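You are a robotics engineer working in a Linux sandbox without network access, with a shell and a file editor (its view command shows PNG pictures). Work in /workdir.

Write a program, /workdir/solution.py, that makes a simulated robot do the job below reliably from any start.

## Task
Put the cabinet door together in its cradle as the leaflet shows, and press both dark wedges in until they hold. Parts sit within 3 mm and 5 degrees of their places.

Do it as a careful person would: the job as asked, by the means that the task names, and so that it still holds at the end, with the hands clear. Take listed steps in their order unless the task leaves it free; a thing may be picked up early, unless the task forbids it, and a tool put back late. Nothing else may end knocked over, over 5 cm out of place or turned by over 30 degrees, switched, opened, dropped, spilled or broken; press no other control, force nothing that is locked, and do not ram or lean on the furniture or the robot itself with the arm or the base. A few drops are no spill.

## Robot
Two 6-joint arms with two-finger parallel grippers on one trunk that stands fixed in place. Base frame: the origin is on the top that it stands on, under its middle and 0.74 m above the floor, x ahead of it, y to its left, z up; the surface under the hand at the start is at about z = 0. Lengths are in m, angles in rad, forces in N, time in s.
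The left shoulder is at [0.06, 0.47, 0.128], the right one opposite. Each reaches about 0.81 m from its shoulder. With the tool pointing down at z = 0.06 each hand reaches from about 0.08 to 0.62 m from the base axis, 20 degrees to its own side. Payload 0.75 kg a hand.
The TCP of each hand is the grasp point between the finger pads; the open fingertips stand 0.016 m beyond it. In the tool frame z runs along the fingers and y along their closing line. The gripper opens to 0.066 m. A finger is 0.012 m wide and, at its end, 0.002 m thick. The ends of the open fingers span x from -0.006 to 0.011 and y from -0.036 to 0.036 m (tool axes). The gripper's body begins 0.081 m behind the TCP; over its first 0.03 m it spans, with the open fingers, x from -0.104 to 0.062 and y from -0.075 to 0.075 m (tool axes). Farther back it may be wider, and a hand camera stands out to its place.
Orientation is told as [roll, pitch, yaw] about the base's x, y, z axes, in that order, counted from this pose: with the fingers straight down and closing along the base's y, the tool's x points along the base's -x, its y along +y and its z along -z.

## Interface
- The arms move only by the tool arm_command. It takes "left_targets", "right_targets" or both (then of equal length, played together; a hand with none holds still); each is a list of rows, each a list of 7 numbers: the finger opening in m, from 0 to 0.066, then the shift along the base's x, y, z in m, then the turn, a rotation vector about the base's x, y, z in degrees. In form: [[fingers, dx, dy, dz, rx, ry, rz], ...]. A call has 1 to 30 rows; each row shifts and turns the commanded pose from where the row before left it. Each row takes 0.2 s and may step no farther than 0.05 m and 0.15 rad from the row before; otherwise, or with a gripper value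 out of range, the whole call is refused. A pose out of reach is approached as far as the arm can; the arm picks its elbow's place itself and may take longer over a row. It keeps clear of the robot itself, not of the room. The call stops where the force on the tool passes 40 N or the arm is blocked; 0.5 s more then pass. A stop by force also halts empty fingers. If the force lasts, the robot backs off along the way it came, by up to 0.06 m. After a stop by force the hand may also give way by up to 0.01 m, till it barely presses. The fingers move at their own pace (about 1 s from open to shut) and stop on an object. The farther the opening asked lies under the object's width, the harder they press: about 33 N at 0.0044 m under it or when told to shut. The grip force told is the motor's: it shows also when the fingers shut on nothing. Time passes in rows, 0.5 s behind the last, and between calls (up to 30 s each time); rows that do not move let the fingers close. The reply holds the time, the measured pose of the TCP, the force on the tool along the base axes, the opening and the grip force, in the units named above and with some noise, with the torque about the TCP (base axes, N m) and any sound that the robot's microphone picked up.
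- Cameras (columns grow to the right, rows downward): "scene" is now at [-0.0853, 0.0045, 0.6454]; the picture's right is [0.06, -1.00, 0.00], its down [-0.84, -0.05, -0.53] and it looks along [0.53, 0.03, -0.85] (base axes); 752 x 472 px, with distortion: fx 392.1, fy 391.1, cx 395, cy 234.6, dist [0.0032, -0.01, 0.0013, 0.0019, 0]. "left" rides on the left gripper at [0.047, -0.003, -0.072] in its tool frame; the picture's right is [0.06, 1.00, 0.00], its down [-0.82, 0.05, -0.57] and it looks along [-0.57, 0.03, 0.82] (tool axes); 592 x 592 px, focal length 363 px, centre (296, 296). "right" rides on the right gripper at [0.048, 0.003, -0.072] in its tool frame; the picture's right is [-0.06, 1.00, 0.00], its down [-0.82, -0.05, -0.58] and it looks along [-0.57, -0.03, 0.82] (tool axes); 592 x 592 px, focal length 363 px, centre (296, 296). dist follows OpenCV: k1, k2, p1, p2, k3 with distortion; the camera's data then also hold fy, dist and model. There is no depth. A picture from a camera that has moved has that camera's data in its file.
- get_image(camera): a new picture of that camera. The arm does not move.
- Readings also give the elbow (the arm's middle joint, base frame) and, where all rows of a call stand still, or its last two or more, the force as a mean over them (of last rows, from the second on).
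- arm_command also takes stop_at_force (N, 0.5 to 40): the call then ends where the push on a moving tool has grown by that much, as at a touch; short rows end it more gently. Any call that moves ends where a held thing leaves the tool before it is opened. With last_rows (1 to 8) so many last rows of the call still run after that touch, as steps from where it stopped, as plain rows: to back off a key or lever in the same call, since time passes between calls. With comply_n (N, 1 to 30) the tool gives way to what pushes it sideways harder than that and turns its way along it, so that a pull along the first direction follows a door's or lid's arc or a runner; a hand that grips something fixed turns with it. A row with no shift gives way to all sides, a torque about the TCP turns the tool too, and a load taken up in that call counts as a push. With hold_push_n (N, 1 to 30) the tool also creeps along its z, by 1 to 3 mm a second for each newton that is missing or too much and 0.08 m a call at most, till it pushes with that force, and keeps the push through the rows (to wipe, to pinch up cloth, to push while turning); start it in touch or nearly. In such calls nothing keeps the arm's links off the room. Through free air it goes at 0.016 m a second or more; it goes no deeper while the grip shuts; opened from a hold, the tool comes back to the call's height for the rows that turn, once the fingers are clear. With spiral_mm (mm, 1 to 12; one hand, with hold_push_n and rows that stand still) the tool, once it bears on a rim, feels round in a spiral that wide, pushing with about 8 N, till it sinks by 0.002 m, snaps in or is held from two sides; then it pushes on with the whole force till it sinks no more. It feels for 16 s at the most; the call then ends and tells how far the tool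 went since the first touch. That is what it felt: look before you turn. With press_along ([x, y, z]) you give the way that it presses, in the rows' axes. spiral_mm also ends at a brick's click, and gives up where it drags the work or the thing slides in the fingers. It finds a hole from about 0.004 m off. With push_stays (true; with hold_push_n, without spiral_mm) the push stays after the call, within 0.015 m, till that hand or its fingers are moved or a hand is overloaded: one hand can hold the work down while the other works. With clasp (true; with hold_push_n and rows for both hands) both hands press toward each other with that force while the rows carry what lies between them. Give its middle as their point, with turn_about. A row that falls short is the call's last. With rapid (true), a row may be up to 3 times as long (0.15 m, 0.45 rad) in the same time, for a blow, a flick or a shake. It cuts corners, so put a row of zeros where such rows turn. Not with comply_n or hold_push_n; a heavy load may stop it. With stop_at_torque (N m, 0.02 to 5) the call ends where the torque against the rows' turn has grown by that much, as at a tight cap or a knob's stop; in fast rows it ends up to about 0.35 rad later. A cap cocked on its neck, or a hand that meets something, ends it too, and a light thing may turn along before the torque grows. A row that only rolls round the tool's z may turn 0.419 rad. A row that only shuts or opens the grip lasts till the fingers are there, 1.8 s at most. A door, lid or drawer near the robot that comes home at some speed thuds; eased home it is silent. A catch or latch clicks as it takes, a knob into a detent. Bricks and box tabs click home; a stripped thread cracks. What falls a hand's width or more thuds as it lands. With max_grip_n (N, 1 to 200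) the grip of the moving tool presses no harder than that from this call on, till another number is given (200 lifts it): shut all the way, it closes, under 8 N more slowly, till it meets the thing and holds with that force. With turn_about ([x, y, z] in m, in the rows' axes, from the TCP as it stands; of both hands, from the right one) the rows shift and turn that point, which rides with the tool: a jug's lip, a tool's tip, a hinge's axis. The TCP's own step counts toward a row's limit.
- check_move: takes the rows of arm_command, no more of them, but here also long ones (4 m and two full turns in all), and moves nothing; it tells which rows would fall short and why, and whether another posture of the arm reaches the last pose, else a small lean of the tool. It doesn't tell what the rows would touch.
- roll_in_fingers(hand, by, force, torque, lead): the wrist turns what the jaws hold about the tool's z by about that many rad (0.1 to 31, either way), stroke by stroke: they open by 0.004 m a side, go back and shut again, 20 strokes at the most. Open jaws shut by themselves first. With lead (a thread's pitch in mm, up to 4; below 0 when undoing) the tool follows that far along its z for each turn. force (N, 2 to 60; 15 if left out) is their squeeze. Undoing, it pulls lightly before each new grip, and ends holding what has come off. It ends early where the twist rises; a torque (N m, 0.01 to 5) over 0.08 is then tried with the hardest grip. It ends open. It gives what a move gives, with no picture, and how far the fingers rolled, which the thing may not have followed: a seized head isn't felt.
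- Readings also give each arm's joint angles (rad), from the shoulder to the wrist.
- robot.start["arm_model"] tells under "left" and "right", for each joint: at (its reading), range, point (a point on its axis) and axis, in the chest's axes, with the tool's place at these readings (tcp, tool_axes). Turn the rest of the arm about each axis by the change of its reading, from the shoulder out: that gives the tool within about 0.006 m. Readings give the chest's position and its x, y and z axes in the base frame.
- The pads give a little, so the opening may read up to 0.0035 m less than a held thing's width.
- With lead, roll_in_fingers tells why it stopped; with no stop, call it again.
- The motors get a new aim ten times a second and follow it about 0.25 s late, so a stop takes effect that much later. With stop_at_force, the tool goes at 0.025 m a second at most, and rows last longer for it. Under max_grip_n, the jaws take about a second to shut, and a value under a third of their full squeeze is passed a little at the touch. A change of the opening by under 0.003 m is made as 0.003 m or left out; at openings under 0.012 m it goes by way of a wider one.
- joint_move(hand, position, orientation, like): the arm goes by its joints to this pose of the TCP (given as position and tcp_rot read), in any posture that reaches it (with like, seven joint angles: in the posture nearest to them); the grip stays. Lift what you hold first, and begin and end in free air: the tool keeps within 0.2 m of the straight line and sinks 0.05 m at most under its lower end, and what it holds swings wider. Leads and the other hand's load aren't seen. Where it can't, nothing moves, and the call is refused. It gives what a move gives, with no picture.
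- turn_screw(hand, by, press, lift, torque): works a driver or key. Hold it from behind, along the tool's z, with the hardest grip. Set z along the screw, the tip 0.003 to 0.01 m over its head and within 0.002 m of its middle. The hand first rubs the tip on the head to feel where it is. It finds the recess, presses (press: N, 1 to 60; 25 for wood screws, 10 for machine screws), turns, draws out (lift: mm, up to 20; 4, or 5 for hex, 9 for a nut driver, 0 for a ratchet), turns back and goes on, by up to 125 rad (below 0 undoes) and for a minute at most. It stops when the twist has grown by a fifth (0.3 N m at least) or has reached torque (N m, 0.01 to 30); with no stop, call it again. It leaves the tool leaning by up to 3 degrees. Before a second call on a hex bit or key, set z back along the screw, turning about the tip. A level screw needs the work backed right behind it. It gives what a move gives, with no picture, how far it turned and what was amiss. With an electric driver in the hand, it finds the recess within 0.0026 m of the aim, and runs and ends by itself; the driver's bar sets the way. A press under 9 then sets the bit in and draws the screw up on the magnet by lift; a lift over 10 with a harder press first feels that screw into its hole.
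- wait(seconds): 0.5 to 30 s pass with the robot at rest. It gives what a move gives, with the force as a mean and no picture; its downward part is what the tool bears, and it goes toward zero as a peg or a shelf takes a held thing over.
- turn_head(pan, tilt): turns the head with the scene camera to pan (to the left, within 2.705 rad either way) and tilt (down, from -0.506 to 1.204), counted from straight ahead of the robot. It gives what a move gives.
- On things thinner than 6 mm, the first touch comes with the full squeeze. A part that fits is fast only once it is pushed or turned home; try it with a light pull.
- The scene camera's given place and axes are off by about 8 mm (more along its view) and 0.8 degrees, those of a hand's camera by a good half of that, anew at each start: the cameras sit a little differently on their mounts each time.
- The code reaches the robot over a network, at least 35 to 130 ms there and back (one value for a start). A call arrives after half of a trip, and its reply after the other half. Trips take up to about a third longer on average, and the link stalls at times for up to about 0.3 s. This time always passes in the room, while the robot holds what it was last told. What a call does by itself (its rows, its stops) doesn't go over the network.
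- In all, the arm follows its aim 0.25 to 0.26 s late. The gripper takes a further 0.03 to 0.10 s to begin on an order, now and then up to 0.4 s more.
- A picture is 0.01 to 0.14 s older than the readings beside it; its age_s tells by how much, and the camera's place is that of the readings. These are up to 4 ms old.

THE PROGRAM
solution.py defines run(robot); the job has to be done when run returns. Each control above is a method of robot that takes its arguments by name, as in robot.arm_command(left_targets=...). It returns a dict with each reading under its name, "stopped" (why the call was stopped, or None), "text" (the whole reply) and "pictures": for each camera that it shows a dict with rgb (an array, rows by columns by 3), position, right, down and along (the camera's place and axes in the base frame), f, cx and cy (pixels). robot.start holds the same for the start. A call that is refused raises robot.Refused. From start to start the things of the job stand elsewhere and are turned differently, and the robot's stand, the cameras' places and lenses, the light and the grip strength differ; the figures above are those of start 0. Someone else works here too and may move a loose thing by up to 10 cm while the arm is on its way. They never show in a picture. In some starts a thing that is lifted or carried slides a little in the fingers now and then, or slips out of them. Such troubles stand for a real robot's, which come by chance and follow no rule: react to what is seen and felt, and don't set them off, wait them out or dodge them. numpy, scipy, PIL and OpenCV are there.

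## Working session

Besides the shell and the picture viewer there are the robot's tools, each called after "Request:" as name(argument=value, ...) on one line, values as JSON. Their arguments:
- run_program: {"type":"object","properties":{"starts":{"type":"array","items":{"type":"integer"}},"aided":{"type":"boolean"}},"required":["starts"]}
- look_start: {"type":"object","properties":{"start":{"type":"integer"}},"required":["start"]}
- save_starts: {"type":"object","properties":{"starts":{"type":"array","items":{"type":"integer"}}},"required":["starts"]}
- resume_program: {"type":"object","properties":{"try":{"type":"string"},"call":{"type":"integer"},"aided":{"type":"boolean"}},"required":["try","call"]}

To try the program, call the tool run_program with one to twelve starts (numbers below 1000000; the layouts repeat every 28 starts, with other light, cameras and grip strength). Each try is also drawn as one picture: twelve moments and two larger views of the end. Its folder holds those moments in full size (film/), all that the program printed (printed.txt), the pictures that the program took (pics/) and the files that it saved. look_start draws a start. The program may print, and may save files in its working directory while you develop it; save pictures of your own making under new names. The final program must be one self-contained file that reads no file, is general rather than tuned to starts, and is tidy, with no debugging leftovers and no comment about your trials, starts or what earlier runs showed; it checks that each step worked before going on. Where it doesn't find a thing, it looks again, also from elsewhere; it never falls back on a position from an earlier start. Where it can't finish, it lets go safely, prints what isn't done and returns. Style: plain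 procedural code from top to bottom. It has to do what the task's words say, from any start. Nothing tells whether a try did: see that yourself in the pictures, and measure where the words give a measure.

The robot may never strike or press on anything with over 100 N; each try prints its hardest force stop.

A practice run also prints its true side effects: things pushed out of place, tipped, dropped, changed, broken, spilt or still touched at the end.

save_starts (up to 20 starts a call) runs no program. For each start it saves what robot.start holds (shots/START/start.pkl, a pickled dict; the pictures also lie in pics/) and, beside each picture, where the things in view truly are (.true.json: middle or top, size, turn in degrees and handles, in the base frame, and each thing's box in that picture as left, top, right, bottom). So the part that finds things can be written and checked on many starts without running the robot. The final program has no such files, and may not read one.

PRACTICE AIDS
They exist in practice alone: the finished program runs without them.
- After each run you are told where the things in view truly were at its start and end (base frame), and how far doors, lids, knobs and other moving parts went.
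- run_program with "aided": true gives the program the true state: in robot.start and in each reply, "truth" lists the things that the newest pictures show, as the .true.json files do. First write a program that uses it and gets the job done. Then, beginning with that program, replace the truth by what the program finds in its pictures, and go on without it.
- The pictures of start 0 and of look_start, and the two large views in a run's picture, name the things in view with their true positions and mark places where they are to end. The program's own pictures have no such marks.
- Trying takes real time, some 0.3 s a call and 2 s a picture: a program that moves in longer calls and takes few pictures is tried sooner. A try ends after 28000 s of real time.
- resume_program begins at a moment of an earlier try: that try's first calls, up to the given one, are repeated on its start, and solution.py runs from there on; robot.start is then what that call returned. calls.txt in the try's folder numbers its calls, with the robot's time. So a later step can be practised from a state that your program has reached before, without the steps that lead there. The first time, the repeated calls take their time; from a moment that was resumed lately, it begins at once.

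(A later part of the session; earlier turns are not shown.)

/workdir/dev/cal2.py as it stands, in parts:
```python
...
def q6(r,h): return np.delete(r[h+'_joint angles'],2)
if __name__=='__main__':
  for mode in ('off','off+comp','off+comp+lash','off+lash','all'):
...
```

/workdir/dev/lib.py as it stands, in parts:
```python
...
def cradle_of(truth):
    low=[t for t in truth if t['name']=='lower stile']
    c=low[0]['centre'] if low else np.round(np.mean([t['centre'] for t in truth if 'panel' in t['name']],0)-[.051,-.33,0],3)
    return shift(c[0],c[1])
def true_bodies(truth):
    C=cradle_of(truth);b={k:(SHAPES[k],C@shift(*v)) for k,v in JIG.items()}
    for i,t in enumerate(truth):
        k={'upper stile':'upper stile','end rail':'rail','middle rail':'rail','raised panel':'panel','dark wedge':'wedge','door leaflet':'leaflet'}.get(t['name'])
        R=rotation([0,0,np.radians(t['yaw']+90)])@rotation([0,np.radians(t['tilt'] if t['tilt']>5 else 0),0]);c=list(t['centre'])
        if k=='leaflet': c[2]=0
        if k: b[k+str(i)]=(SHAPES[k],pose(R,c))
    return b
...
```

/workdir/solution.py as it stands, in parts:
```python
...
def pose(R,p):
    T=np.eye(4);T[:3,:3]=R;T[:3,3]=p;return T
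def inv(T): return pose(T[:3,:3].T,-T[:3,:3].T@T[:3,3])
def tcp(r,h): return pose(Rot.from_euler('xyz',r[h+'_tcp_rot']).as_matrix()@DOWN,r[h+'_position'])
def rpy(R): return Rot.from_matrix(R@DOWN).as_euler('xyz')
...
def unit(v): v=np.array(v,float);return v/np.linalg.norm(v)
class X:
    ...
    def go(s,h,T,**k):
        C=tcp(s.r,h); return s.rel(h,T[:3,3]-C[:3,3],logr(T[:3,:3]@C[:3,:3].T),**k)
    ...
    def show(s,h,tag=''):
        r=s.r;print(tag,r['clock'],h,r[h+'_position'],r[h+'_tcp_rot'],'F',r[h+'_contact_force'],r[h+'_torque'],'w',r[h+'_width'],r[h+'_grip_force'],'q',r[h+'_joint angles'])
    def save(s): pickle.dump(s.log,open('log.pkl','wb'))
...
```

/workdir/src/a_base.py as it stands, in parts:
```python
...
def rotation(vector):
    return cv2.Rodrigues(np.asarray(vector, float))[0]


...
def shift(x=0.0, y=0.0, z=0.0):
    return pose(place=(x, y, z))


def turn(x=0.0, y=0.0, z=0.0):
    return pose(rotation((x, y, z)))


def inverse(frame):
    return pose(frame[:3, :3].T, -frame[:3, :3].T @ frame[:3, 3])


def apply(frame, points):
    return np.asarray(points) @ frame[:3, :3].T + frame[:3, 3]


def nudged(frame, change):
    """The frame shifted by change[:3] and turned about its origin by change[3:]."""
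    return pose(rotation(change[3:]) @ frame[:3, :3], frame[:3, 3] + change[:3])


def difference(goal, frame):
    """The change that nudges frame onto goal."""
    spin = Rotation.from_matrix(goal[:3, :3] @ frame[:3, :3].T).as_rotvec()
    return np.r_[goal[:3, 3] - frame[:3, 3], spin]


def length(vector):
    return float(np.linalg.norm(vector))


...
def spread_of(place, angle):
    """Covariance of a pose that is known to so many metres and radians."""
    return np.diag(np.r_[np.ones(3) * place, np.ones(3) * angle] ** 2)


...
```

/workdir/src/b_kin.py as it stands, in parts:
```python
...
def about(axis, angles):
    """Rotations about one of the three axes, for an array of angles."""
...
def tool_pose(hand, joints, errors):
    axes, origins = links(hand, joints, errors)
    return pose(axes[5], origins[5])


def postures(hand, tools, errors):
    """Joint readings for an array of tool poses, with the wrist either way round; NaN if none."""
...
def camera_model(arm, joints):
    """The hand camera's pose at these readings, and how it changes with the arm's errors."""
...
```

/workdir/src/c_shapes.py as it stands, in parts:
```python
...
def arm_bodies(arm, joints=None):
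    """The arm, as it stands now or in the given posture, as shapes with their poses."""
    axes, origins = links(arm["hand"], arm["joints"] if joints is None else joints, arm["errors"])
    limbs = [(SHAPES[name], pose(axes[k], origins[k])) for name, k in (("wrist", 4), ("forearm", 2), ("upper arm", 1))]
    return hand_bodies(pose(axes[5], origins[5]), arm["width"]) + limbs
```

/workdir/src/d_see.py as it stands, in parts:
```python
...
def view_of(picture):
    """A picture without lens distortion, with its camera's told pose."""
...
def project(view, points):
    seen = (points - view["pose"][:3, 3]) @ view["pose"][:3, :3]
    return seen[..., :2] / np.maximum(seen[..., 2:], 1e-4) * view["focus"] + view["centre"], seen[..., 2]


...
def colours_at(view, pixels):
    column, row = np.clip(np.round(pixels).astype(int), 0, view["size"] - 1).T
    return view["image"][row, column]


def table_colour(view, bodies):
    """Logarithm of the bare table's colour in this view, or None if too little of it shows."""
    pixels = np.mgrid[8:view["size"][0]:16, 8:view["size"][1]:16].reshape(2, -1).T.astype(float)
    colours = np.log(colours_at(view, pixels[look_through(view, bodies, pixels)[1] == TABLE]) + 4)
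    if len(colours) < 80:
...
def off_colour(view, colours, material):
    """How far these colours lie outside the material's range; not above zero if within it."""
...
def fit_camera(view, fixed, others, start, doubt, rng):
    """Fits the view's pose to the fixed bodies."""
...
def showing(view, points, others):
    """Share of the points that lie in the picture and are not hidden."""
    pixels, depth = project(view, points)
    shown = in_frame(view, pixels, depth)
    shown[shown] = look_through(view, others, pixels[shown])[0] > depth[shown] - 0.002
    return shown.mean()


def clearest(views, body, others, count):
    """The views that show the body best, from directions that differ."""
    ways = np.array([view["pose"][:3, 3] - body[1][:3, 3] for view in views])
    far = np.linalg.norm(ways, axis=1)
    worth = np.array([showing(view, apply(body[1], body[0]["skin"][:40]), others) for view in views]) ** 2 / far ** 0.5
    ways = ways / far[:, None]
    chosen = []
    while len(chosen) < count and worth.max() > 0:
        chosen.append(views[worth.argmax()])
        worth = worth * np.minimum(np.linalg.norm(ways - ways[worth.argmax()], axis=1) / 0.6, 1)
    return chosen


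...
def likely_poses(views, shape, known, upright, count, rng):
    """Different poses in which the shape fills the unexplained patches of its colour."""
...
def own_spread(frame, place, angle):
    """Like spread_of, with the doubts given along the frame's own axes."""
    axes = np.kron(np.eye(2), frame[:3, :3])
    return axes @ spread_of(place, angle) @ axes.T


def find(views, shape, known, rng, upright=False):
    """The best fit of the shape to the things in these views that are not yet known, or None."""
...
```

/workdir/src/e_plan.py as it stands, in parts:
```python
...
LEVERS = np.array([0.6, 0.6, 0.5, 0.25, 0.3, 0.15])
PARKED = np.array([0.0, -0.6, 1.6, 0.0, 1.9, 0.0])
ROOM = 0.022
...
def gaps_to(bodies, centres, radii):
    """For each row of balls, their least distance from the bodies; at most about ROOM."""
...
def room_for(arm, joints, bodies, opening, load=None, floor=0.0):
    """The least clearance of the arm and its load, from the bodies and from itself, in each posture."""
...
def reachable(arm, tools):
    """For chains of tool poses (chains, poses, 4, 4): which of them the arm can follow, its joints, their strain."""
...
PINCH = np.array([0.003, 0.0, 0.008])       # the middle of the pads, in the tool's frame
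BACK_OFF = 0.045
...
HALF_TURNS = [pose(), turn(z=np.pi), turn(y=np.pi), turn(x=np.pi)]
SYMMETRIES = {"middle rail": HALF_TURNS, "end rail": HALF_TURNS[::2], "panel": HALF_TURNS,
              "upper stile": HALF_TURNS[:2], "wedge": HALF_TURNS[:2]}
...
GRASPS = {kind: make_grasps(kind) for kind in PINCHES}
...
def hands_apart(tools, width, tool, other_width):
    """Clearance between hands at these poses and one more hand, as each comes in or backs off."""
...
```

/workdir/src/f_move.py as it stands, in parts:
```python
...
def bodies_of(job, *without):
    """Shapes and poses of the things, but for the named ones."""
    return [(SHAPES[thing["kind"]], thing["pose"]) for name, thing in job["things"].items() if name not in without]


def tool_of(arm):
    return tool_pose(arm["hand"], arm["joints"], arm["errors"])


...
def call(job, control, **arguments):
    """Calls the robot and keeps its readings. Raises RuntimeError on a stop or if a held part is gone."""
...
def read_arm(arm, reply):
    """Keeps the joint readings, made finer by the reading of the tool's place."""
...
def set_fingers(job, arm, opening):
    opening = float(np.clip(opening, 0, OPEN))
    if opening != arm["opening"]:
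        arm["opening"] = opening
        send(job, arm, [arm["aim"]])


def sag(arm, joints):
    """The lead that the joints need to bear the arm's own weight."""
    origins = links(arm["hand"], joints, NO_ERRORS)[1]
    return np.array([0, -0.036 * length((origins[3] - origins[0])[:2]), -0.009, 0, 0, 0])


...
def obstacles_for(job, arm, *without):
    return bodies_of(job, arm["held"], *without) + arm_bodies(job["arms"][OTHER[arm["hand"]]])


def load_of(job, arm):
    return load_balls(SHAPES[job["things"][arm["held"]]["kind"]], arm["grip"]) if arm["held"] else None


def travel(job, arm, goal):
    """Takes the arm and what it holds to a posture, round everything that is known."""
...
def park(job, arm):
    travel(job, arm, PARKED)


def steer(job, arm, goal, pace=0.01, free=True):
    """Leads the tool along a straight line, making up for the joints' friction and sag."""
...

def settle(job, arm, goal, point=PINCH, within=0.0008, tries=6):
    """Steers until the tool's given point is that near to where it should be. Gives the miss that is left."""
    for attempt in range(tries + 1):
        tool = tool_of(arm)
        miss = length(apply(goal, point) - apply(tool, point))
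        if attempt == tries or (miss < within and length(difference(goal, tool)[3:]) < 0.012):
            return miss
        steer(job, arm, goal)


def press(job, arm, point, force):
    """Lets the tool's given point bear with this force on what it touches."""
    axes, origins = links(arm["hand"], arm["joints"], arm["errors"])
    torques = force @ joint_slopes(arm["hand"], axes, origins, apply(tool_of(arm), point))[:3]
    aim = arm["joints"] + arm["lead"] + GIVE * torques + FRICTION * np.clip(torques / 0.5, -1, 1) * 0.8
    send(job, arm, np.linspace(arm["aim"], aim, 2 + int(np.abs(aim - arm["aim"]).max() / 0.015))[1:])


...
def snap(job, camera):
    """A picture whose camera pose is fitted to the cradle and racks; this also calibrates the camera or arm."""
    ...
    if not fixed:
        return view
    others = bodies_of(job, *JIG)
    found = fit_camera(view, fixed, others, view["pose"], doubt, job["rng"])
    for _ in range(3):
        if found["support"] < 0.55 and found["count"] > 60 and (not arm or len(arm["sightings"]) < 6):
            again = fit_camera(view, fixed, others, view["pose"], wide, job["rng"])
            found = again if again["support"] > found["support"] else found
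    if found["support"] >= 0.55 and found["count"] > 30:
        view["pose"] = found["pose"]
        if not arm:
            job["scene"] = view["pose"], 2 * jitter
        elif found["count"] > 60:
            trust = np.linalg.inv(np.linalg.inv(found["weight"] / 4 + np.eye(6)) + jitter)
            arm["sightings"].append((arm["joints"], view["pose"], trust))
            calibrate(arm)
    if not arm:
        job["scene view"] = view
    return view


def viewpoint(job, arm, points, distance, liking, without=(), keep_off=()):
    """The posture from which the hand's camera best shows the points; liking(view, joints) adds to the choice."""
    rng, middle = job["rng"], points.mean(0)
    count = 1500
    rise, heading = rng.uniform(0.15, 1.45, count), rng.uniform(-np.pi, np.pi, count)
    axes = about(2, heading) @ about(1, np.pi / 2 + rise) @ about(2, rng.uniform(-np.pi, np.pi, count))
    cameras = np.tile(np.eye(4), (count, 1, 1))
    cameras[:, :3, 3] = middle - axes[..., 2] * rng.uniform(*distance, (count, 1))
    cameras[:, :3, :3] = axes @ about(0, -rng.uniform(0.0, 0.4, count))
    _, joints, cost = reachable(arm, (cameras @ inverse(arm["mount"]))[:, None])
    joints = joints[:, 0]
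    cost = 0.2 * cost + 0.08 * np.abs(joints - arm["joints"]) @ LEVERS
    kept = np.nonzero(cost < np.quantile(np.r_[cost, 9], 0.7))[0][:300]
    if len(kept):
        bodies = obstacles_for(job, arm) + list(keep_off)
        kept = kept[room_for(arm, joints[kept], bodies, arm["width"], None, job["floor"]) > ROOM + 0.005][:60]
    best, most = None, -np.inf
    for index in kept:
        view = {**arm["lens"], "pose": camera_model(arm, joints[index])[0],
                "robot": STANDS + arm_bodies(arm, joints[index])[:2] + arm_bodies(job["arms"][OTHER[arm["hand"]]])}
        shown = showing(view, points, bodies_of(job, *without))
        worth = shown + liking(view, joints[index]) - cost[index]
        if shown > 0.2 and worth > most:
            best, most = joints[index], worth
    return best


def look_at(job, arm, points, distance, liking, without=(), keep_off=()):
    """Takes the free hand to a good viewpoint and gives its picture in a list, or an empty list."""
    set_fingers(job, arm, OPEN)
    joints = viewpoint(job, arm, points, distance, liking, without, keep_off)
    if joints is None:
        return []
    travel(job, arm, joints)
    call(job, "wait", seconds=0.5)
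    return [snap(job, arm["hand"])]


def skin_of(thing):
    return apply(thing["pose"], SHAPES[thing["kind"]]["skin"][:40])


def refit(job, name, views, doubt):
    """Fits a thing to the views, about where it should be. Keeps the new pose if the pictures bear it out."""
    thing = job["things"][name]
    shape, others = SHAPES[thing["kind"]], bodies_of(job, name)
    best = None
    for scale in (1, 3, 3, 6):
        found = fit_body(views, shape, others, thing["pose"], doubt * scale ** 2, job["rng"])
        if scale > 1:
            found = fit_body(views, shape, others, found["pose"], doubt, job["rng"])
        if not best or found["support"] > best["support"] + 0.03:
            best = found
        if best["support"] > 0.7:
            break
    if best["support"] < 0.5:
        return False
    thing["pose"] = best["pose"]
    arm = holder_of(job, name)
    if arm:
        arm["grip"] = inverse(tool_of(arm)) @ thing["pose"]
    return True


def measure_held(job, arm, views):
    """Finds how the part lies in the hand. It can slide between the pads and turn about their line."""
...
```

```bash
cd /workdir; python - <<'E'
import re
def sub(f,a,b,n=1):
    s=open(f).read(); assert a in s,(f,a); open(f,'w').write(s.replace(a,b) if n==0 else s.replace(a,b,n))
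f='src/d_see.py'
sub(f,'''    """Share of the points that lie in the picture and are not hidden."""''','''    """Which of the points lie in the picture and are not hidden."""''')
sub(f,"    return shown.mean()\n","    return shown\n")
sub(f,'''    worth = np.array([showing(view, apply(body[1], body[0]["skin"][:40]), others) for view in views]) ** 2 / far ** 0.5
''','''    points = apply(body[1], body[0]["skin"][:40])
    worth = np.array([showing(view, points, others).mean() for view in views]) ** 2 / far ** 0.5
''')
f='src/f_move.py'
sub(f,'''    return [(SHAPES[thing["kind"]], thing["pose"]) for name, thing in job["things"].items() if name not in without]
''','''    return [(SHAPES[thing["kind"]], thing["pose"]) for name, thing in job["things"].items()
            if name not in without and thing["state"] != "lost"]
''')
sub(f,"shown = showing(view, points, bodies_of(job, *without))","shown = showing(view, points, bodies_of(job, *without)).mean()")
sub(f,'''def settle(job, arm, goal, point=PINCH, within=0.0008, tries=6):
    """Steers until the tool's given point is that near to where it should be. Gives the miss that is left."""
    for attempt in range(tries + 1):
        tool = tool_of(arm)
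        miss = length(apply(goal, point) - apply(tool, point))
        if attempt == tries or (miss < within and length(difference(goal, tool)[3:]) < 0.012):
            return miss
''','''def settle(job, arm, goal, points=(PINCH,), within=0.001, tries=5):
    """Steers until the tool's given points are that near to where they should be. Gives the miss that is left."""
    for attempt in range(tries + 1):
        tool = tool_of(arm)
        miss = np.linalg.norm(apply(goal, points) - apply(tool, points), axis=1).max()
        if attempt == tries or (miss < within and length(difference(goal, tool)[3:]) < 0.015):
            return miss
''')
sub(f,'''    if found["support"] >= 0.55 and found["count"] > 30:
        view["pose"] = found["pose"]
''','''    if found["support"] >= 0.55 and found["count"] > 30:
        view.update(pose=found["pose"], fitted=True)
''')
sub(f,'''    if not arm:
        job["scene view"] = view
    return view
''','''    return view


def pictures(job, *cameras):
    call(job, "wait", seconds=0.5)
    return [snap(job, camera) for camera in cameras]
''')
sub(f,'''    travel(job, arm, joints)
    call(job, "wait", seconds=0.5)
    return [snap(job, arm["hand"])]
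''','''    travel(job, arm, joints)
    return pictures(job, arm["hand"])
''')
sub(f,'''    for scale in (1, 3, 3, 6):
''','''    for scale in (1, 3, 3, 6, 10):
''')
sub(f,'''        if not best or found["support"] > best["support"] + 0.03:
            best = found
        if best["support"] > 0.7:
            break
''','''        if not best or found["support"] + found["worth"] > best["support"] + best["worth"] + 0.02:
            best = found
        if scale > 1 and best["support"] > 0.7:
            break
''')
E
cat > src/g_find.py <<'E'
# ---------------------------------------------------------------- finding the work

ABOVE_ALL, ABOVE_PARTS = 0.27, 0.12         # how high the hands keep while things are not yet found
LOOSE = {"leaflet": "leaflet", "upper stile": "upper stile", "rail 1": "rail", "rail 2": "rail", "rail 3": "rail"}


def begin(robot):
    job = {"robot": robot, "rng": np.random.default_rng(0), "things": {}, "arms": {}, "floor": ABOVE_ALL,
           "scene": None, "table": {camera: [] for camera in ("scene", *HANDS)}}
    for hand in HANDS:
        view = view_of(robot.start["pictures"][hand])
        arm = {"hand": hand, "errors": NO_ERRORS, "doubt": np.diag(ERROR_SPREAD ** 2), "sightings": [],
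               "opening": OPEN, "held": None, "lens": {key: view[key] for key in ("focus", "centre", "size")}}
        read_arm(arm, robot.start)
        arm["mount"] = inverse(tool_of(arm)) @ view["pose"]
        arm["lead"] = sag(arm, arm["joints"])
        arm["aim"] = arm["joints"] + arm["lead"]
        job["arms"][hand] = arm
    return job


def jig_things(frame):
    """The cradle at this pose, with its racks and what stands in them."""
    things = {name: {"kind": name, "pose": frame @ shift(*offset), "state": "fixed"} for name, offset in JIG.items()}
    for name, (rack, offset) in STOCK.items():
        things[name] = {"kind": name.split()[0], "pose": things[rack]["pose"] @ shift(*offset), "state": "loose"}
    return things


def find_jig(job):
    """Takes the arms out of the way and finds the cradle and its racks with the scene camera."""
    for arm in job["arms"].values():
        tool = tool_of(arm)
        steer(job, arm, shift(z=max(ABOVE_ALL + 0.05 - tool[2, 3], 0.01)) @ tool, pace=0.03)
    for arm in job["arms"].values():
        park(job, arm)
    for pan, tilt in ((0, 1.0), (0.1, 0.92), (-0.1, 1.08), (0, 0.96)):
        call(job, "turn_head", pan=pan, tilt=tilt)
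        view, = pictures(job, "scene")
        fits = []
        for kind in ("cradle", "racks"):
            for frame, _ in likely_poses([view], SHAPES[kind], [], True, 3, job["rng"]):
                bodies = bodies_of({"things": jig_things(frame)})
                camera = view["pose"]
                for doubt in (spread_of(0.012, 0.025), spread_of(0.004, 0.008)):
                    found = fit_camera(view, bodies[:len(JIG)], bodies[len(JIG):], camera, doubt, job["rng"])
                    camera = found["pose"]
                fits.append((found["support"] * (found["count"] > 150), inverse(frame) @ camera))
        support, camera = max(fits, key=lambda fit: fit[0], default=(0, None))
        if support > 0.6:
            told = view["pose"] @ inverse(camera)
            job["jig"] = pose(about(2, np.arctan2(told[1, 0], told[0, 0])), (told[0, 3], told[1, 3], 0))
            job["scene"] = job["jig"] @ camera, spread_of(0.001, 0.002)
            job["things"] = jig_things(job["jig"])
            job["things"].update({name: {"kind": kind, "state": "lost"} for name, kind in LOOSE.items()})
            return
    raise RuntimeError("the cradle can't be found")


def jig_points(job):
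    return np.vstack([skin_of(job["things"][name])[:10] for name in JIG])


def survey(job):
    """Calibrates each arm from a number of viewpoints, then finds the loose things in those pictures."""
    views = pictures(job, "scene")
    for arm in job["arms"].values():
        def news(view, joints):
            slope = camera_model(arm, joints)[1]
            unsure = np.linalg.solve(spread_of(0.001, 0.003), slope @ arm["doubt"] @ slope.T)
            return 0.08 * np.linalg.slogdet(np.eye(6) + unsure)[1]

        for _ in range(14):
            if len(arm["sightings"]) < 6:
                views += look_at(job, arm, jig_points(job), (0.36, 0.55), news)
        park(job, arm)
        if len(arm["sightings"]) < 6:
            raise RuntimeError(f"the {arm['hand']} hand's camera doesn't make out the cradle")
    search(job, [view for view in views if view.get("fitted")])


def search(job, views):
    """Looks round, from more and more places, until all lost things are found."""
    rng = job["rng"]
    spots = np.c_[rng.uniform(TABLE_AREA[0] + 0.1, TABLE_AREA[1] - 0.08, (60, 2)), np.full(60, 0.01)]
    for attempt in range(14):
        hint = None
        for name, thing in job["things"].items():
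            if thing["state"] != "lost":
                continue
            shape, card = SHAPES[thing["kind"]], thing["kind"] == "leaflet"
            found = find(views, shape, bodies_of(job), rng, card)
            if not found or found["score"] < (0.35 if card else 0.75) or found["support"] < (0.3 if card else 0.55):
                hint = found and apply(found["pose"], shape["skin"][:40])
                break
            thing.update(pose=found["pose"], state="loose")
        else:
            job["floor"] = 0.0
            return
        job["floor"] = ABOVE_ALL if card else ABOVE_PARTS
        if hint is None or attempt % 3 == 2:
            seen = sum(showing(view, spots, bodies_of(job)) for view in views) + rng.random(len(spots))
            hint = spots[seen.argmin()] + rng.normal(size=(30, 3)) * [0.05, 0.05, 0]
        arm = job["arms"]["left" if hint[:, 1].mean() + rng.normal() * 0.1 > 0 else "right"]
        views = views + look_at(job, arm, hint, (0.22, 0.45), new_angle(views, hint.mean(0)))
        park(job, arm)
    raise RuntimeError(f"the {thing['kind']} can't be found")


def new_angle(views, point):
    """A liking for viewpoints from which the point has not been seen yet."""
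    ways = np.array([unit(view["pose"][:3, 3] - point) for view in views])
    return lambda view, joints: min(np.linalg.norm(ways - unit(view["pose"][:3, 3] - point), axis=1).min(), 0.8)


def lose(job, name):
    job["things"][name]["state"] = "lost"
    raise RuntimeError(f"the {job['things'][name]['kind']} is not where it was")


def check_loose(job):
    """Sees with the scene camera whether the loose things still lie where they were, and finds them if not."""
    for arm in job["arms"].values():
        park(job, arm)
    view, = pictures(job, "scene")
    for name, thing in job["things"].items():
        if thing["state"] == "loose" and thing["kind"] != "wedge":
            points = apply(thing["pose"], SHAPES[thing["kind"]]["skin"])
            points = points[showing(view, points, bodies_of(job, name))]
            bare = off_colour(view, colours_at(view, project(view, points)[0]), TABLE) <= 0
            if len(points) > 30 and bare.mean() > 0.3:
                thing["state"] = "lost"
    search(job, [view] + look_round(job))


def look_round(job):
    """A picture from each hand, if anything is lost."""
    views = []
    lost = [thing for thing in job["things"].values() if thing["state"] == "lost"]
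    for thing in lost[:1]:
        job["floor"] = ABOVE_ALL if thing["kind"] == "leaflet" else ABOVE_PARTS
        around = thing["pose"][:3, 3] * [1, 1, 0] + job["rng"].normal(size=(40, 3)) * [0.08, 0.08, 0]
        for arm in job["arms"].values():
            views += look_at(job, arm, around, (0.3, 0.5), lambda view, joints: 0)
            park(job, arm)
    return views


E
cat > src/h_carry.py <<'E'
# ---------------------------------------------------------------- choosing holds

LIFT = np.array([0, 0, 0.065])
HOVER = 0.012           # above the height at which a part begins to enter
HAND_OVER = 1.2         # its cost against that of awkward holds

# Per kind: the heights above its seat at which it enters and is let go, and its leading points.
FITS = {"rail": (0.044, 0.0, [(0, 0, -RAIL_END)]),
        "panel": (0.173, 0.004, [(0, -0.06, -0.068), (0, 0.06, -0.068)]),
        "upper stile": (0.044, 0.0, [(0, -PITCH, -0.0225), (0, PITCH, -0.0225)]),
        "wedge": (0.038, 0.014, [(0, 0, -WEDGE_END)])}
FITS["end rail"] = FITS["middle rail"] = FITS["rail"]


def seats_for(job, kind):
    """The poses in the door that are still free for this kind of part."""
    ends = [shift(y=-PITCH, z=RAIL_HEIGHT), turn(z=np.pi) @ shift(y=-PITCH, z=RAIL_HEIGHT)]
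    wedge = shift(y=0.168, z=DOOR_TOP - 0.0144) @ turn(x=-np.arctan(3 / 48))
    seats = {"rail": ends + [shift(z=RAIL_HEIGHT)], "end rail": ends, "middle rail": [shift(z=RAIL_HEIGHT)],
             "panel": [shift(y=side * PITCH / 2, z=PANEL_HEIGHT) for side in (1, -1)],
             "upper stile": [shift(z=UPPER_HEIGHT)], "wedge": [wedge, turn(z=np.pi) @ wedge]}[kind]
    taken = [thing["seat"][:3, 3] for thing in job["things"].values() if thing["state"] == "placed"]
    return [seat for seat in (job["jig"] @ seat for seat in seats)
            if all(length(seat[:3, 3] - place) > 0.01 for place in taken)]


def holds(arm, tools, widths, way, bodies):
    """Those of the tool poses that the arm can come in to and can carry from along way.

    Gives their numbers, their postures (backed off, at the part, half way, at the end of the way) and costs.
    """
    chains = np.stack([tools @ shift(z=-BACK_OFF), tools, shift(*way / 2) @ tools, shift(*way) @ tools], 1)
    index, joints, cost = reachable(arm, chains)
    room = np.full(len(index), ROOM)
    for stage in (1, 0, 2, 3):
        for width in np.unique(widths):
            alive = (room > 0.001) & (widths[index] == width)
            if alive.any():
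                room[alive] = np.minimum(room[alive], room_for(arm, joints[alive, stage], bodies, width + 0.01))
    kept = room > 0.001
    return index[kept], joints[kept], (cost + 90 * np.maximum(0.008 - room, 0))[kept]


def seat_holds(job, arm, name, seat, tools, widths):
    """Like holds, for putting the part into this seat; the tool poses are given in the seat's frame."""
    entry, release, _ = FITS[job["things"][name]["kind"]]
    return holds(arm, seat @ shift(z=release) @ tools, widths, seat[:3, 2] * (entry + HOVER - release),
                 bodies_of(job, name))


def good_grasps(job, arm, name):
    """The grasps with which this arm could put the part into a free seat, with their widths and costs."""
    kind = job["things"][name]["kind"]
    tools, widths, costs = GRASPS[kind]
    good = []
    for seat in seats_for(job, kind):
        index, _, cost = seat_holds(job, arm, name, seat, tools, widths)
        good += [(flip @ tools[index], widths[index], costs[index] + cost) for flip in SYMMETRIES[kind]]
    return [np.concatenate(part) for part in zip(*good)]


def some_of(costs, count, rng):
    """Numbers of the cheapest and of some others."""
    order = np.argsort(costs)
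    return np.r_[order[:count // 3], rng.permutation(order[count // 3:])[:count - count // 3]].astype(int)


def partners(grasps, tool, width, count, rng):
    """Those of the grasps with which a second hand can take the part from this hold."""
    index = np.nonzero(grasps[0][:, :3, 2] @ tool[:3, 2] < 0.4)[0]
    index = index[some_of(grasps[2][index], count, rng)]
    tools, widths, costs = (part[index] for part in grasps)
    apart = np.zeros(len(index))
    for each in np.unique(widths):
        apart[widths == each] = hands_apart(tools[widths == each], each, tool, width)
    kept = apart > 0.002
    return tools[kept], widths[kept], (costs + 60 * np.maximum(0.012 - apart, 0))[kept]


def plan_pick(job, name):
    """The cheapest way to pick the part up, counting the hand-overs that would follow, or None."""
    thing, rng = job["things"][name], job["rng"]
    good = {hand: good_grasps(job, arm, name) for hand, arm in job["arms"].items()}
    plans = []
    for hand, arm in job["arms"].items():
        for direct, (tools, widths, costs) in ((True, good[hand]), (False, GRASPS[thing["kind"]])):
            index, joints, cost = holds(arm, thing["pose"] @ tools, widths, LIFT, bodies_of(job, name))
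            cost = cost + costs[index] + rng.uniform(0, 0.05 + 0.3 * thing.get("misses", 0), len(index))
            for k in some_of(cost, 3 if direct else 60, rng):
                total = cost[k] + (0 if direct else HAND_OVER)
                if total > min((plan["cost"] for plan in plans), default=np.inf):
                    continue
                if not direct:
                    after = partners(good[OTHER[hand]], tools[index[k]], widths[index[k]], 200, rng)[2]
                    total += after.min(initial=3 * HAND_OVER)
                plans.append({"cost": total, "arm": arm, "grasp": tools[index[k]], "width": widths[index[k]],
                              "joints": joints[k]})
    return min(plans, key=lambda plan: plan["cost"], default=None)


def midair(job, arm, count):
    """Poses for the held part out in the open, with the arm's postures there and backed off, and their costs."""
    frames = np.tile(np.eye(4), (count, 1, 1))
    frames[:, :3, :3] = Rotation.from_quat(job["rng"].normal(size=(count, 4))).as_matrix()
    frames[:, :3, 3] = job["rng"].uniform((0.12, -0.15, 0.26), (0.4, 0.15, 0.44), (count, 3))
    tools = frames @ inverse(arm["grip"])
    index, joints, cost = reachable(arm, np.stack([tools, tools @ shift(z=-BACK_OFF)], 1))
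    return frames[index], joints, cost + 0.15 * np.abs(joints[:, 0] - arm["joints"]) @ LEVERS


def plan_hand_over(job, giver, grasps):
    """Where the other hand can take the held part with one of these grasps, or None."""
    taker, rng = job["arms"][OTHER[giver["hand"]]], job["rng"]
    tools, widths, costs = partners(grasps, inverse(giver["grip"]), giver["width"], 600, rng)
    if not len(tools):
        return None
    frames, joints, cost = midair(job, giver, 12000)
    grasp = np.argsort(costs)[(rng.random(len(frames)) ** 2 * len(tools)).astype(int)]
    takes = frames @ tools[grasp]
    index, other_joints, other_cost = reachable(taker, np.stack([takes @ shift(z=-BACK_OFF), takes], 1))
    bodies, load = bodies_of(job, giver["held"]), load_of(job, giver)
    for k in np.argsort(cost[index] + other_cost + costs[grasp[index]])[:150]:
        giving, taking = joints[index[k]], other_joints[k]
        if (room_for(giver, giving, bodies + arm_bodies(taker, taking[1])[3:], OPEN, load).min() > ROOM
                and room_for(taker, taking, bodies + arm_bodies(giver, giving[0])[3:], OPEN).min() > ROOM):
            return {"giving": giving[0], "joints": taking, "grasp": tools[grasp[index[k]]],
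                    "width": widths[grasp[index[k]]], "arm": taker}
    return None


# ---------------------------------------------------------------- taking parts

def widest(arm, joints, width, bodies):
    """An opening that leaves room both round a part of this width and to the bodies."""
    openings = np.minimum(width + np.array([0.024, 0.018, 0.014, 0.01]), OPEN)
    rooms = [min(room_for(arm, joints, bodies, opening).min(), (opening - width) / 2) for opening in openings]
    return openings[int(np.argmax(np.round(rooms, 3)))]


def back_off(job, arm):
    steer(job, arm, tool_of(arm) @ shift(z=-BACK_OFF))


def close_on(job, name, plan):
    """Goes in from the backed-off pose and shuts the fingers on the part; backs off again if that fails."""
    arm, opening = plan["arm"], plan["arm"]["opening"]
    goal = job["things"][name]["pose"] @ plan["grasp"]
    settle(job, arm, goal @ shift(z=-0.03), within=0.002, tries=3)
    for back in (0.02, 0.01, 0):
        steer(job, arm, goal @ shift(z=-back), free=False)
        if length(difference(goal @ shift(z=-back), tool_of(arm))[:3]) > 0.006:
            break
    else:
        if settle(job, arm, goal, within=0.0012, tries=3) < 0.004:
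            set_fingers(job, arm, 0)
            call(job, "wait", seconds=0.5)
            if -0.0045 < arm["width"] - plan["width"] < 0.0025 and arm["width"] > 0.003:
                return
            set_fingers(job, arm, opening)
    back_off(job, arm)
    raise RuntimeError(f"the fingers did not get hold of the {job['things'][name]['kind']}")


def pick(job, name, plan):
    arm, thing = plan["arm"], job["things"][name]
    thing["misses"] = thing.get("misses", 0) + 1
    set_fingers(job, arm, widest(arm, plan["joints"][:2], plan["width"], bodies_of(job, name)))
    travel(job, arm, plan["joints"][0])
    before = thing["pose"]
    if not refit(job, name, pictures(job, arm["hand"], "scene"), spread_of(0.002, 0.015)):
        lose(job, name)
    if np.abs(apply(thing["pose"] @ plan["grasp"], PINCH) - apply(before @ plan["grasp"], PINCH)).max() > 0.008:
        raise RuntimeError(f"the {thing['kind']} has shifted")
    close_on(job, name, plan)
    arm.update(held=name, grip=inverse(plan["grasp"]))
    thing.update(state="held", misses=0)
    steer(job, arm, shift(*LIFT) @ tool_of(arm), free=False)
    measure_held(job, arm, pictures(job, arm["hand"], "scene"))


def hand_over(job, giver, plan):
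    taker, name = plan["arm"], giver["held"]
    park(job, taker)
    travel(job, giver, plan["giving"])
    set_fingers(job, taker, plan["width"] + 0.016)
    measure_held(job, giver, pictures(job, giver["hand"], "scene"))
    travel(job, taker, plan["joints"][0])
    measure_held(job, giver, pictures(job, *HANDS, "scene"))
    close_on(job, name, plan)
    giver["held"] = None
    taker.update(held=name, grip=inverse(plan["grasp"]))
    set_fingers(job, giver, giver["width"] + 0.012)
    back_off(job, giver)
    measure_held(job, taker, pictures(job, *HANDS, "scene"))
    park(job, giver)


def edge_points(side):
    """Rows of points across one edge of a rail: its two rims, and between them where a groove would be."""
    return np.array([[(x, side * 0.0225, z) for x in (-0.007, -0.002, 0, 0.002, 0.007)]
                     for z in np.linspace(-0.052, 0.052, 21)])


def show_edge(job, arm, side):
    """Turns one edge of the held rail to the scene camera, and gives the picture."""
    frames, joints, cost = midair(job, arm, 12000)
    sights = np.einsum("nij,ni->nj", frames[:, :3, :3], job["scene"][0][:3, 3] - frames[:, :3, 3])
    far = np.linalg.norm(sights, axis=1)
    sights /= far[:, None]
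    cost = cost + 4 * far + 3 * np.abs(np.abs(sights[:, 0]) - 0.45) + 9 * np.maximum(0.7 - side * sights[:, 1], 0)
    best = np.argsort(cost)[:80]
    room = room_for(arm, joints[best, 0], obstacles_for(job, arm), arm["width"], load_of(job, arm))
    for k in best[room > ROOM]:
        view = {**job["scene lens"], "pose": job["scene"][0], "robot": arm_bodies(arm, joints[k, 0])}
        if showing(view, apply(frames[k], edge_points(side)[:, 2]), []).mean() > 0.55:
            travel(job, arm, joints[k, 0])
            views = pictures(job, "scene", arm["hand"])
            measure_held(job, arm, views)
            return views[0]
    raise RuntimeError("the rail can't be turned to the camera")


def groove_contrast(job, name, view, side):
    """How much the middle of this edge of the rail differs in brightness from its rims."""
    points = apply(job["things"][name]["pose"], edge_points(side).reshape(-1, 3))
    shown = showing(view, points, bodies_of(job, name)).reshape(-1, 5).all(1)
    light = np.log(colours_at(view, project(view, points)[0]).mean(1) + 4).reshape(-1, 5)[shown]
    if len(light) < 5:
        return None
    light = np.median(light - light[:, [0, 4]].mean(1, keepdims=True), 0)
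    return np.abs(light[1:4]).max() - abs(light[0])


def read_grooves(job, arm):
    """Finds out which edges of the held rail have a groove, and so which rail it is."""
    name = arm["held"]
    grooved = {}
    for side in (1, -1):
        for _ in range(4):
            contrast = groove_contrast(job, name, show_edge(job, arm, side), side)
            if contrast is not None and not 0.1 < contrast < 0.2:
                grooved[side] = contrast >= 0.2
                break
    kind = "middle rail" if all(grooved.values()) else "end rail"
    if len(grooved) < 2 or not any(grooved.values()) or not seats_for(job, kind):
        raise RuntimeError("the rail's grooves can't be made out")
    if not grooved[1]:
        arm["grip"] = arm["grip"] @ turn(z=np.pi)
    job["things"][name].update(kind=kind, pose=tool_of(arm) @ arm["grip"])


E
cat > src/i_job.py <<'E'
# ---------------------------------------------------------------- putting parts in

FINGERTIP = np.array([0.005, 0.0, 0.017])


def plan_put(job, arm):
    """The best seat for the part as it is held now, or None."""
    kind = job["things"][arm["held"]]["kind"]
    flips = np.array(SYMMETRIES[kind])
    plans = []
    for seat in seats_for(job, kind):
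        index, joints, cost = seat_holds(job, arm, arm["held"], seat, flips @ inverse(arm["grip"]),
                                         np.full(len(flips), arm["width"]))
        plans += [{"cost": cost[k], "seat": seat, "flip": flips[index[k]], "joints": joints[k]}
                  for k in range(len(index))]
    return min(plans, key=lambda plan: plan["cost"], default=None)


def watch(job, arm, name, points, keep_off):
    """Takes the free hand to where it looks along the door at these points, with the cradle in view too."""
    across, middle, marks = job["jig"][:3, 0], points.mean(0), jig_points(job)

    def liking(view, joints):
        sight = unit(middle - view["pose"][:3, 3])
        return 0.6 * showing(view, marks, bodies_of(job)).mean() - 1.2 * max(abs(sight @ across) - 0.3, 0)

    size = np.ptp(points, axis=0).max()
    return look_at(job, arm, points, (0.13 + 0.4 * size, 0.24 + 0.4 * size), liking, [name], keep_off)


def height_of(thing):
    """How far the part's leading points are above their seat."""
    tips = np.array(FITS[thing["kind"]][2])
    return apply(inverse(thing["seat"]) @ thing["pose"], tips)[:, 2] - tips[:, 2]


def lower(job, arm, thing):
    """Lowers the lined-up part as far as it goes without force."""
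    entry, release, _ = FITS[thing["kind"]]
    height, stalls = entry + 0.003, 0
    while height > release + 0.0007 and stalls < 2:
        step = 0.005 if height > entry - 0.004 else 0.012
        steer(job, arm, thing["seat"] @ shift(z=max(height - step, release - 0.001)) @ inverse(arm["grip"]), free=False)
        before, height = height, height_of(thing).mean()
        stalls = stalls + 1 if before - height < 0.001 else 0


def put(job, arm, plan):
    """Lines the held part up over its seat, lowers it in and lets go."""
    name, watcher = arm["held"], job["arms"][OTHER[arm["hand"]]]
    thing, seat = job["things"][name], plan["seat"]
    entry, release, tips = FITS[thing["kind"]]
    arm["grip"] = arm["grip"] @ plan["flip"]
    thing["seat"] = seat
    park(job, watcher)
    travel(job, arm, plan["joints"][-1])
    around = np.vstack([apply(seat @ shift(z=entry), tips) + offset
                        for offset in job["rng"].normal(size=(16, 3)) * [0.006, 0.008, 0.006] + [0, 0, 0.015]])
    views = watch(job, watcher, name, around, [body for joints in plan["joints"] for body in arm_bodies(arm, joints)])
    measure_held(job, arm, views + pictures(job, arm["hand"], "scene"))
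    for attempt in range(5):
        aside = job["rng"].normal(size=2) * 0.0007 * max(attempt - 1, 0)
        above = seat @ shift(*aside, entry + 0.003)
        for _ in range(3):
            settle(job, arm, above @ inverse(arm["grip"]), apply(arm["grip"], tips), within=0.0007)
            measure_held(job, arm, pictures(job, *HANDS, "scene"))
            if np.abs(apply(inverse(above) @ thing["pose"], tips) - tips)[:, :2].max() < 0.0008:
                break
        lower(job, arm, thing)
        measure_held(job, arm, pictures(job, *HANDS, "scene"))
        if height_of(thing).max() < release + 0.012:
            break
        steer(job, arm, shift(z=entry + HOVER - height_of(thing).min()) @ tool_of(arm), free=False)
    else:
        raise RuntimeError(f"the {thing['kind']} doesn't go in")
    arm["held"] = None
    thing["state"] = "placed"
    set_fingers(job, arm, widest(arm, plan["joints"][:2], arm["width"], bodies_of(job, name)))
    back_off(job, arm)
    check_placed(job, name)


def check_placed(job, name):
    thing = job["things"][name]
    if not refit(job, name, pictures(job, *HANDS, "scene"), own_spread(thing["seat"], np.array([0.001, 0.001, 0.004]), 0.01)):
        lose(job, name)


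def push_home(job, name, force):
    """Presses on the top of a placed part, where it stands highest, with the shut fingertips."""
    thing = job["things"][name]
    tips = np.array(FITS[thing["kind"]][2])
    top = np.r_[0.9 * tips[height_of(thing).argmax(), :2], SHAPES[thing["kind"]]["high"][2]]
    tools = np.array([turn(x=np.pi) @ turn(z=roll) @ shift(*-FINGERTIP) for roll in np.radians(np.arange(0, 360, 15))])
    plans = []
    for arm in job["arms"].values():
        index, joints, cost = holds(arm, pose(thing["seat"][:3, :3], apply(thing["pose"], top)) @ tools,
                                    np.zeros(len(tools)), np.zeros(3), bodies_of(job, name))
        plans += [(cost[k] + length(SHOULDER[arm["hand"]] - thing["pose"][:3, 3]), arm["hand"], index[k], joints[k])
                  for k in range(len(index))]
    if not plans:
        raise RuntimeError(f"the {thing['kind']} can't be reached from above")
    _, hand, index, joints = min(plans, key=lambda plan: plan[0])
    arm, watcher = job["arms"][hand], job["arms"][OTHER[hand]]
    park(job, watcher)
    set_fingers(job, arm, 0)
    travel(job, arm, joints[0])
    check_placed(job, name)
    touch = pose(thing["seat"][:3, :3], apply(thing["pose"], top)) @ tools[index]
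    settle(job, arm, touch @ shift(z=-0.004), [FINGERTIP], within=0.0007)
    down = -thing["seat"][:3, 2]
    try:
        for _ in range(12):
            before = apply(tool_of(arm), FINGERTIP)
            sunk = (before - apply(touch, FINGERTIP)) @ down
            steer(job, arm, touch @ shift(z=sunk + 0.005), free=False)
            if (apply(tool_of(arm), FINGERTIP) - before) @ down < 0.001 or sunk > height_of(thing).max() + 0.003:
                break
        for share in (0.5, 0.8, 1, 1, 0.3):
            press(job, arm, FINGERTIP, down * force * share)
    finally:
        steer(job, arm, touch @ shift(z=-BACK_OFF), free=False)
    thing["pose"] = shift(*down * height_of(thing).mean() / 2) @ thing["pose"]
    check_placed(job, name)


def seated(thing):
    change = difference(thing["pose"], thing["seat"])
    return length(change[:3]) < 0.002 and height_of(thing).max() < 0.002 and length(change[3:]) < 0.07


# ---------------------------------------------------------------- the job

def take_one(job, names):
    """Picks up one of the named parts, the uppermost first, and gives the arm that holds it."""
    check_loose(job)
    things = job["things"]
    for name in sorted(names, key=lambda name: 0.01 * things[name].get("misses", 0) - things[name]["pose"][2, 3]):
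        plan = plan_pick(job, name)
        if plan:
            pick(job, name, plan)
            return plan["arm"]
    raise RuntimeError(f"the {things[names[0]]['kind']} lies where the fingers can't take it")


def deliver(job, arm):
    """Puts the held part into the door, after handing it over where this hold won't do."""
    name = arm["held"]
    if job["things"][name]["kind"] == "rail":
        read_grooves(job, arm)
    for _ in range(5):
        taker = job["arms"][OTHER[arm["hand"]]]
        plan = plan_put(job, arm)
        if plan and plan["cost"] < HAND_OVER:
            return put(job, arm, plan)
        better = plan_hand_over(job, arm, good_grasps(job, taker, name))
        if plan and not better:
            return put(job, arm, plan)
        better = better or plan_hand_over(job, arm, GRASPS[job["things"][name]["kind"]])
        if not better:
            break
        hand_over(job, arm, better)
        arm = taker
    raise RuntimeError(f"no hold was found with which the {job['things'][name]['kind']} can be put in")


def fit_parts(job, names):
    """Goes on until all the named parts are seated in the door."""
    things = job["things"]
    troubles = 0
    while True:
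        try:
            holder = next((arm for arm in job["arms"].values() if arm["held"]), None)
            proud = [name for name in names if things[name]["state"] == "placed" and not seated(things[name])]
            waiting = [name for name in names if things[name]["state"] != "placed"]
            if holder:
                deliver(job, holder)
            elif proud:
                push_home(job, proud[0], 28 if things[proud[0]]["kind"] == "wedge" else 15)
                if not seated(things[proud[0]]):
                    raise RuntimeError(f"the {things[proud[0]]['kind']} is not seated")
            elif waiting:
                take_one(job, waiting)
            else:
                return
        except RuntimeError as trouble:
            troubles += 1
            if troubles > 6 + 2 * len(names):
                raise
            print(f"Trying again: {trouble}.")


STEPS = [("rails", ["rail 1", "rail 2", "rail 3"]), ("panels", ["panel 1", "panel 2"]),
         ("upper stile", ["upper stile"]), ("wedges", ["wedge 1", "wedge 2"])]


def run(robot):
    job = begin(robot)
    left = [title for title, _ in STEPS]
    try:
        find_jig(job)
        survey(job)
        for title, names in STEPS:
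            fit_parts(job, names)
            left.remove(title)
    except RuntimeError as trouble:
        print(f"Gave up: {trouble}. Not done: {', '.join(left)}.")
    for arm in job["arms"].values():
        park(job, arm)
E
python - <<'E'
def sub(f,a,b,n=1):
    s=open(f).read(); assert a in s,(f,a); open(f,'w').write(s.replace(a,b) if n==0 else s.replace(a,b,n))
sub('/workdir/src/e_plan.py','''SYMMETRIES = {"middle rail": HALF_TURNS,''','''SYMMETRIES = {"rail": HALF_TURNS, "middle rail": HALF_TURNS,''')
sub('/workdir/src/g_find.py','''           "scene": None, "table": {camera: [] for camera in ("scene", *HANDS)}}
    for hand in HANDS:
        view = view_of(robot.start["pictures"][hand])
''','''           "scene": None, "table": {camera: [] for camera in ("scene", *HANDS)},
           "scene lens": lens_of(view_of(robot.start["pictures"]["scene"]))}
    for hand in HANDS:
        view = view_of(robot.start["pictures"][hand])
''')
sub('/workdir/src/g_find.py','''"lens": {key: view[key] for key in ("focus", "centre", "size")}}''','''"lens": lens_of(view)}''')
sub('/workdir/src/g_find.py','''def begin(robot):''','''def lens_of(view):
    return {key: view[key] for key in ("focus", "centre", "size")}


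def begin(robot):''')
E
cat > dev/build.sh <<'E'
#!/bin/bash
# build.sh            -> clean solution.py ; build.sh dbg [extra python line] -> with debug layer
cd /workdir
cat src/[a-z]_*.py > solution.py
if [ "$1" = dbg ]; then echo "" >> solution.py; echo "RESUME=None;STOP_AFTER=None;$2" >> solution.py; cat dev/z_debug.py >> solution.py; fi
python -c "import ast;ast.parse(open('solution.py').read())" && wc -l solution.py
E
chmod +x dev/build.sh; time python -c "exec(open('/workdir/dev/lib.py').read()); print({k:len(v[0]) for k,v in GRASPS.items()}); print(tool_pose('left',PARKED,NO_ERRORS))"
```

```text
{'rail': 1356, 'panel': 212, 'upper stile': 654, 'wedge': 576, 'end rail': 1356, 'middle rail': 1356}
[[-0.971  0.     0.239  0.24 ]
 [ 0.     1.     0.     0.47 ]
 [-0.239  0.    -0.971  0.378]
 [ 0.     0.     0.     1.   ]]
real	0m1.823s
user	0m1.881s
sys	0m0.149s
```

```bash
cd /workdir
cat > dev/fake.py <<'E'
# offline kinematic test: python dev/fake.py 0 1 2 ...
exec(open('/workdir/dev/lib.py').read())
import types,traceback
def all_truth(st):
    out={}
    for s in (st,st+28):
        for f in glob.glob(f'/workdir/shots/{s}/pics/*.true.json'):
            for t in json.load(open(f))['things']: out[t['name'],tuple(np.round(t['centre'],2))]=t
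    o=[]
    for t in out.values():
        if not any(u['name']==t['name'] and length(np.subtract(u['centre'],t['centre']))<.01 for u in o): o.append(t)
    return o
def layout(st):
    tr=all_truth(st);C=cradle_of(tr);th=jig_things(C);n=0;rails=[]
    for t in tr:
        yaw=rotation([0,0,np.radians(t['yaw']+90)]);c=list(t['centre'])
        if t['name']=='door leaflet': c[2]=0;th['leaflet']=dict(kind='leaflet',pose=pose(yaw,c),state='loose')
        if t['name']=='upper stile': th['upper stile']=dict(kind='upper stile',pose=pose(yaw,c),state='loose')
        if 'rail' in t['name']: rails.append(t)
    for t in sorted(rails,key=lambda t:t['centre'][2]):
        n+=1;yaw=rotation([0,0,np.radians(t['yaw']+90)]);c=t['centre'];tl=np.radians(t['tilt'])
        if abs(c[2]-.0225)<.002 and t['tilt']>87: cands=[pose(rotation([0,0,np.radians(t['yaw']+a)])@rotation([np.pi/2,0,0]),c) for a in (0,)]
        else: cands=[pose(yaw@rotation([0,s*tl,0]),c) for s in (1,-1)]
        B=[(SHAPES[x['kind']],x['pose']) for x in th.values()]
        def pen(T):
            P=apply(T,SHAPES['rail']['points']);g=gaps_to(B,P[:,None],np.zeros(1));return np.minimum(g,0).sum()+np.minimum(P[:,2],0).sum()
        T=max(cands,key=pen);th[f'rail {n}']=dict(kind='rail',pose=T,state='loose',true=t['name'],pen=pen(T))
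    return C,th
class Fake:
    class Refused(Exception): pass
    def __init__(s,st):
        s.start=pickle.load(open(f'/workdir/shots/{st}/start.pkl','rb'));s.n=0;s.t=0;s.next_width=0
        s.q={h:np.delete(s.start[h+'_joint angles'],2) for h in HANDS};s.w={h:.066 for h in HANDS}
    def reply(s):
        s.n+=1;r={'stopped':None}
        for h in HANDS: r.update({h+'_joint angles':np.insert(s.q[h],2,0),h+'_position':tool_pose(h,s.q[h],NO_ERRORS)[:3,3],h+'_width':s.w[h],h+'_contact_force':[0,0,0]})
        return r
    def wait(s,seconds): s.t+=seconds;return s.reply()
    def joint_move(s,hand,position,orientation,like): s.q[hand]=np.delete(like,2);s.t+=2;return s.reply()
    def arm_command(s,**k):
        (h,rows),=k.items();h=h.split('_')[0];T=tool_pose(h,s.q[h],NO_ERRORS);s.t+=.5+.2*len(rows)
        for r in rows:
            T=nudged(T,np.r_[r[1:4],np.radians(r[4:])]);s.w[h]=r[0] if r[0]>0 else s.next_width
        q=postures(h,T[None],NO_ERRORS)[int(s.q[h][4]<0),0]
        if np.isfinite(q).all(): s.q[h]=q
        else: print('  fake: unreachable row')
        return s.reply()
FRICTION=FRICTION*0+1e-9
def sag(arm,j): return np.zeros(6)
NP=[0]
def snap(job,camera):
    NP[0]+=1
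    return {**job['scene lens'],'pose':job['scene'][0] if camera=='scene' else camera_model(job['arms'][camera],job['arms'][camera]['joints'])[0],'robot':[]}
def refit(job,name,views,doubt):
    t=job['things'][name]
    if t['state']=='placed': t['pose']=t['seat']@shift(z=.008 if t['kind']=='wedge' and not t.get('pushed') else 0)
    return True
def check_loose(job):
    for a in job['arms'].values(): park(job,a)
def groove_contrast(job,name,view,side): return .5 if job['things'][name]['true']=='middle rail' or side==job['things'][name].setdefault('side',job['rng'].choice([1,-1])) else 0
def press(job,arm,p,f): pass
def desc(g): return 'cl%s ap%s pin%s'%('xyz'[np.abs(g[:3,1]).argmax()],np.round(g[:3,2],1),np.round(apply(g,PINCH)*1000).astype(int))
_close=close_on
def close_on(job,name,plan):
    job['robot'].next_width=plan['width']-.0005
    OUT.append('%s%s'%(plan['arm']['hand'][0].upper(),'(%.1f)'%plan['cost'] if 'cost' in plan else '>'))
    if VERB: print('   grasp',name,plan['arm']['hand'],desc(plan['grasp']),'toolz',(job['things'][name]['pose']@plan['grasp'])[:3,2].round(2),'open %.3f'%plan['arm']['opening'])
    _close(job,name,plan)
_put=put
def put(job,arm,plan):
    OUT.append('[%s %.2f %.1f]'%(job['things'][arm['held']]['kind'][:3],(inverse(job['jig'])@plan['seat'])[1,3],plan['cost']))
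    if VERB: print('   put toolz',tool_pose(arm['hand'],plan['joints'][1],NO_ERRORS)[:3,2].round(2),plan['joints'][1].round(2))
    _put(job,arm,plan)
_watch=watch
def watch(job,arm,name,points,keep):
    v=_watch(job,arm,name,points,keep)
    if not v: OUT.append('NOVIEW')
    elif VERB: print('   watch from',(v[0]['pose'][:3,3]-points.mean(0)).round(2))
    return v
_push=push_home
def push_home(job,name,f):
    job['robot'].next_width=0;job['things'][name]['pushed']=1;_push(job,name,f)
VERB='-v' in sys.argv
if __name__=='__main__':
  for st in [int(a) for a in sys.argv[1:] if a[0]!='-']:
    OUT=[];t0=time.time();NP[0]=0
    R=Fake(st);job=begin(R);job['jig'],job['things']=layout(st);job['scene']=(view_of(R.start['pictures']['scene'])['pose'],None)
    try:
        for a in job['arms'].values():
            tool=tool_of(a);steer(job,a,shift(z=max(ABOVE_ALL+.05-tool[2,3],.01))@tool,pace=.03)
        for a in job['arms'].values(): park(job,a)
        job['floor']=0
        for title,names in STEPS: fit_parts(job,[n for n in names if n in job['things']])
        for a in job['arms'].values(): park(job,a)
    except RuntimeError as e: OUT.append('FAIL %s'%e)
    print(st,job['jig'][:2,3],len(job['things']),'pen%.2f'%min(t.get('pen',0) for t in job['things'].values()),' '.join(OUT),'| cpu %.0f calls %d pics %d t %.0f'%(time.time()-t0,R.n,NP[0],R.t),flush=True)
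E
OMP_NUM_THREADS=1 timeout 550 python dev/fake.py 1 -v
```

```text
1 [0.315 0.03 ] 14 pen-0.00 FAIL the left arm can't follow a straight line here | cpu 0 calls 0 pics 0 t 0
```

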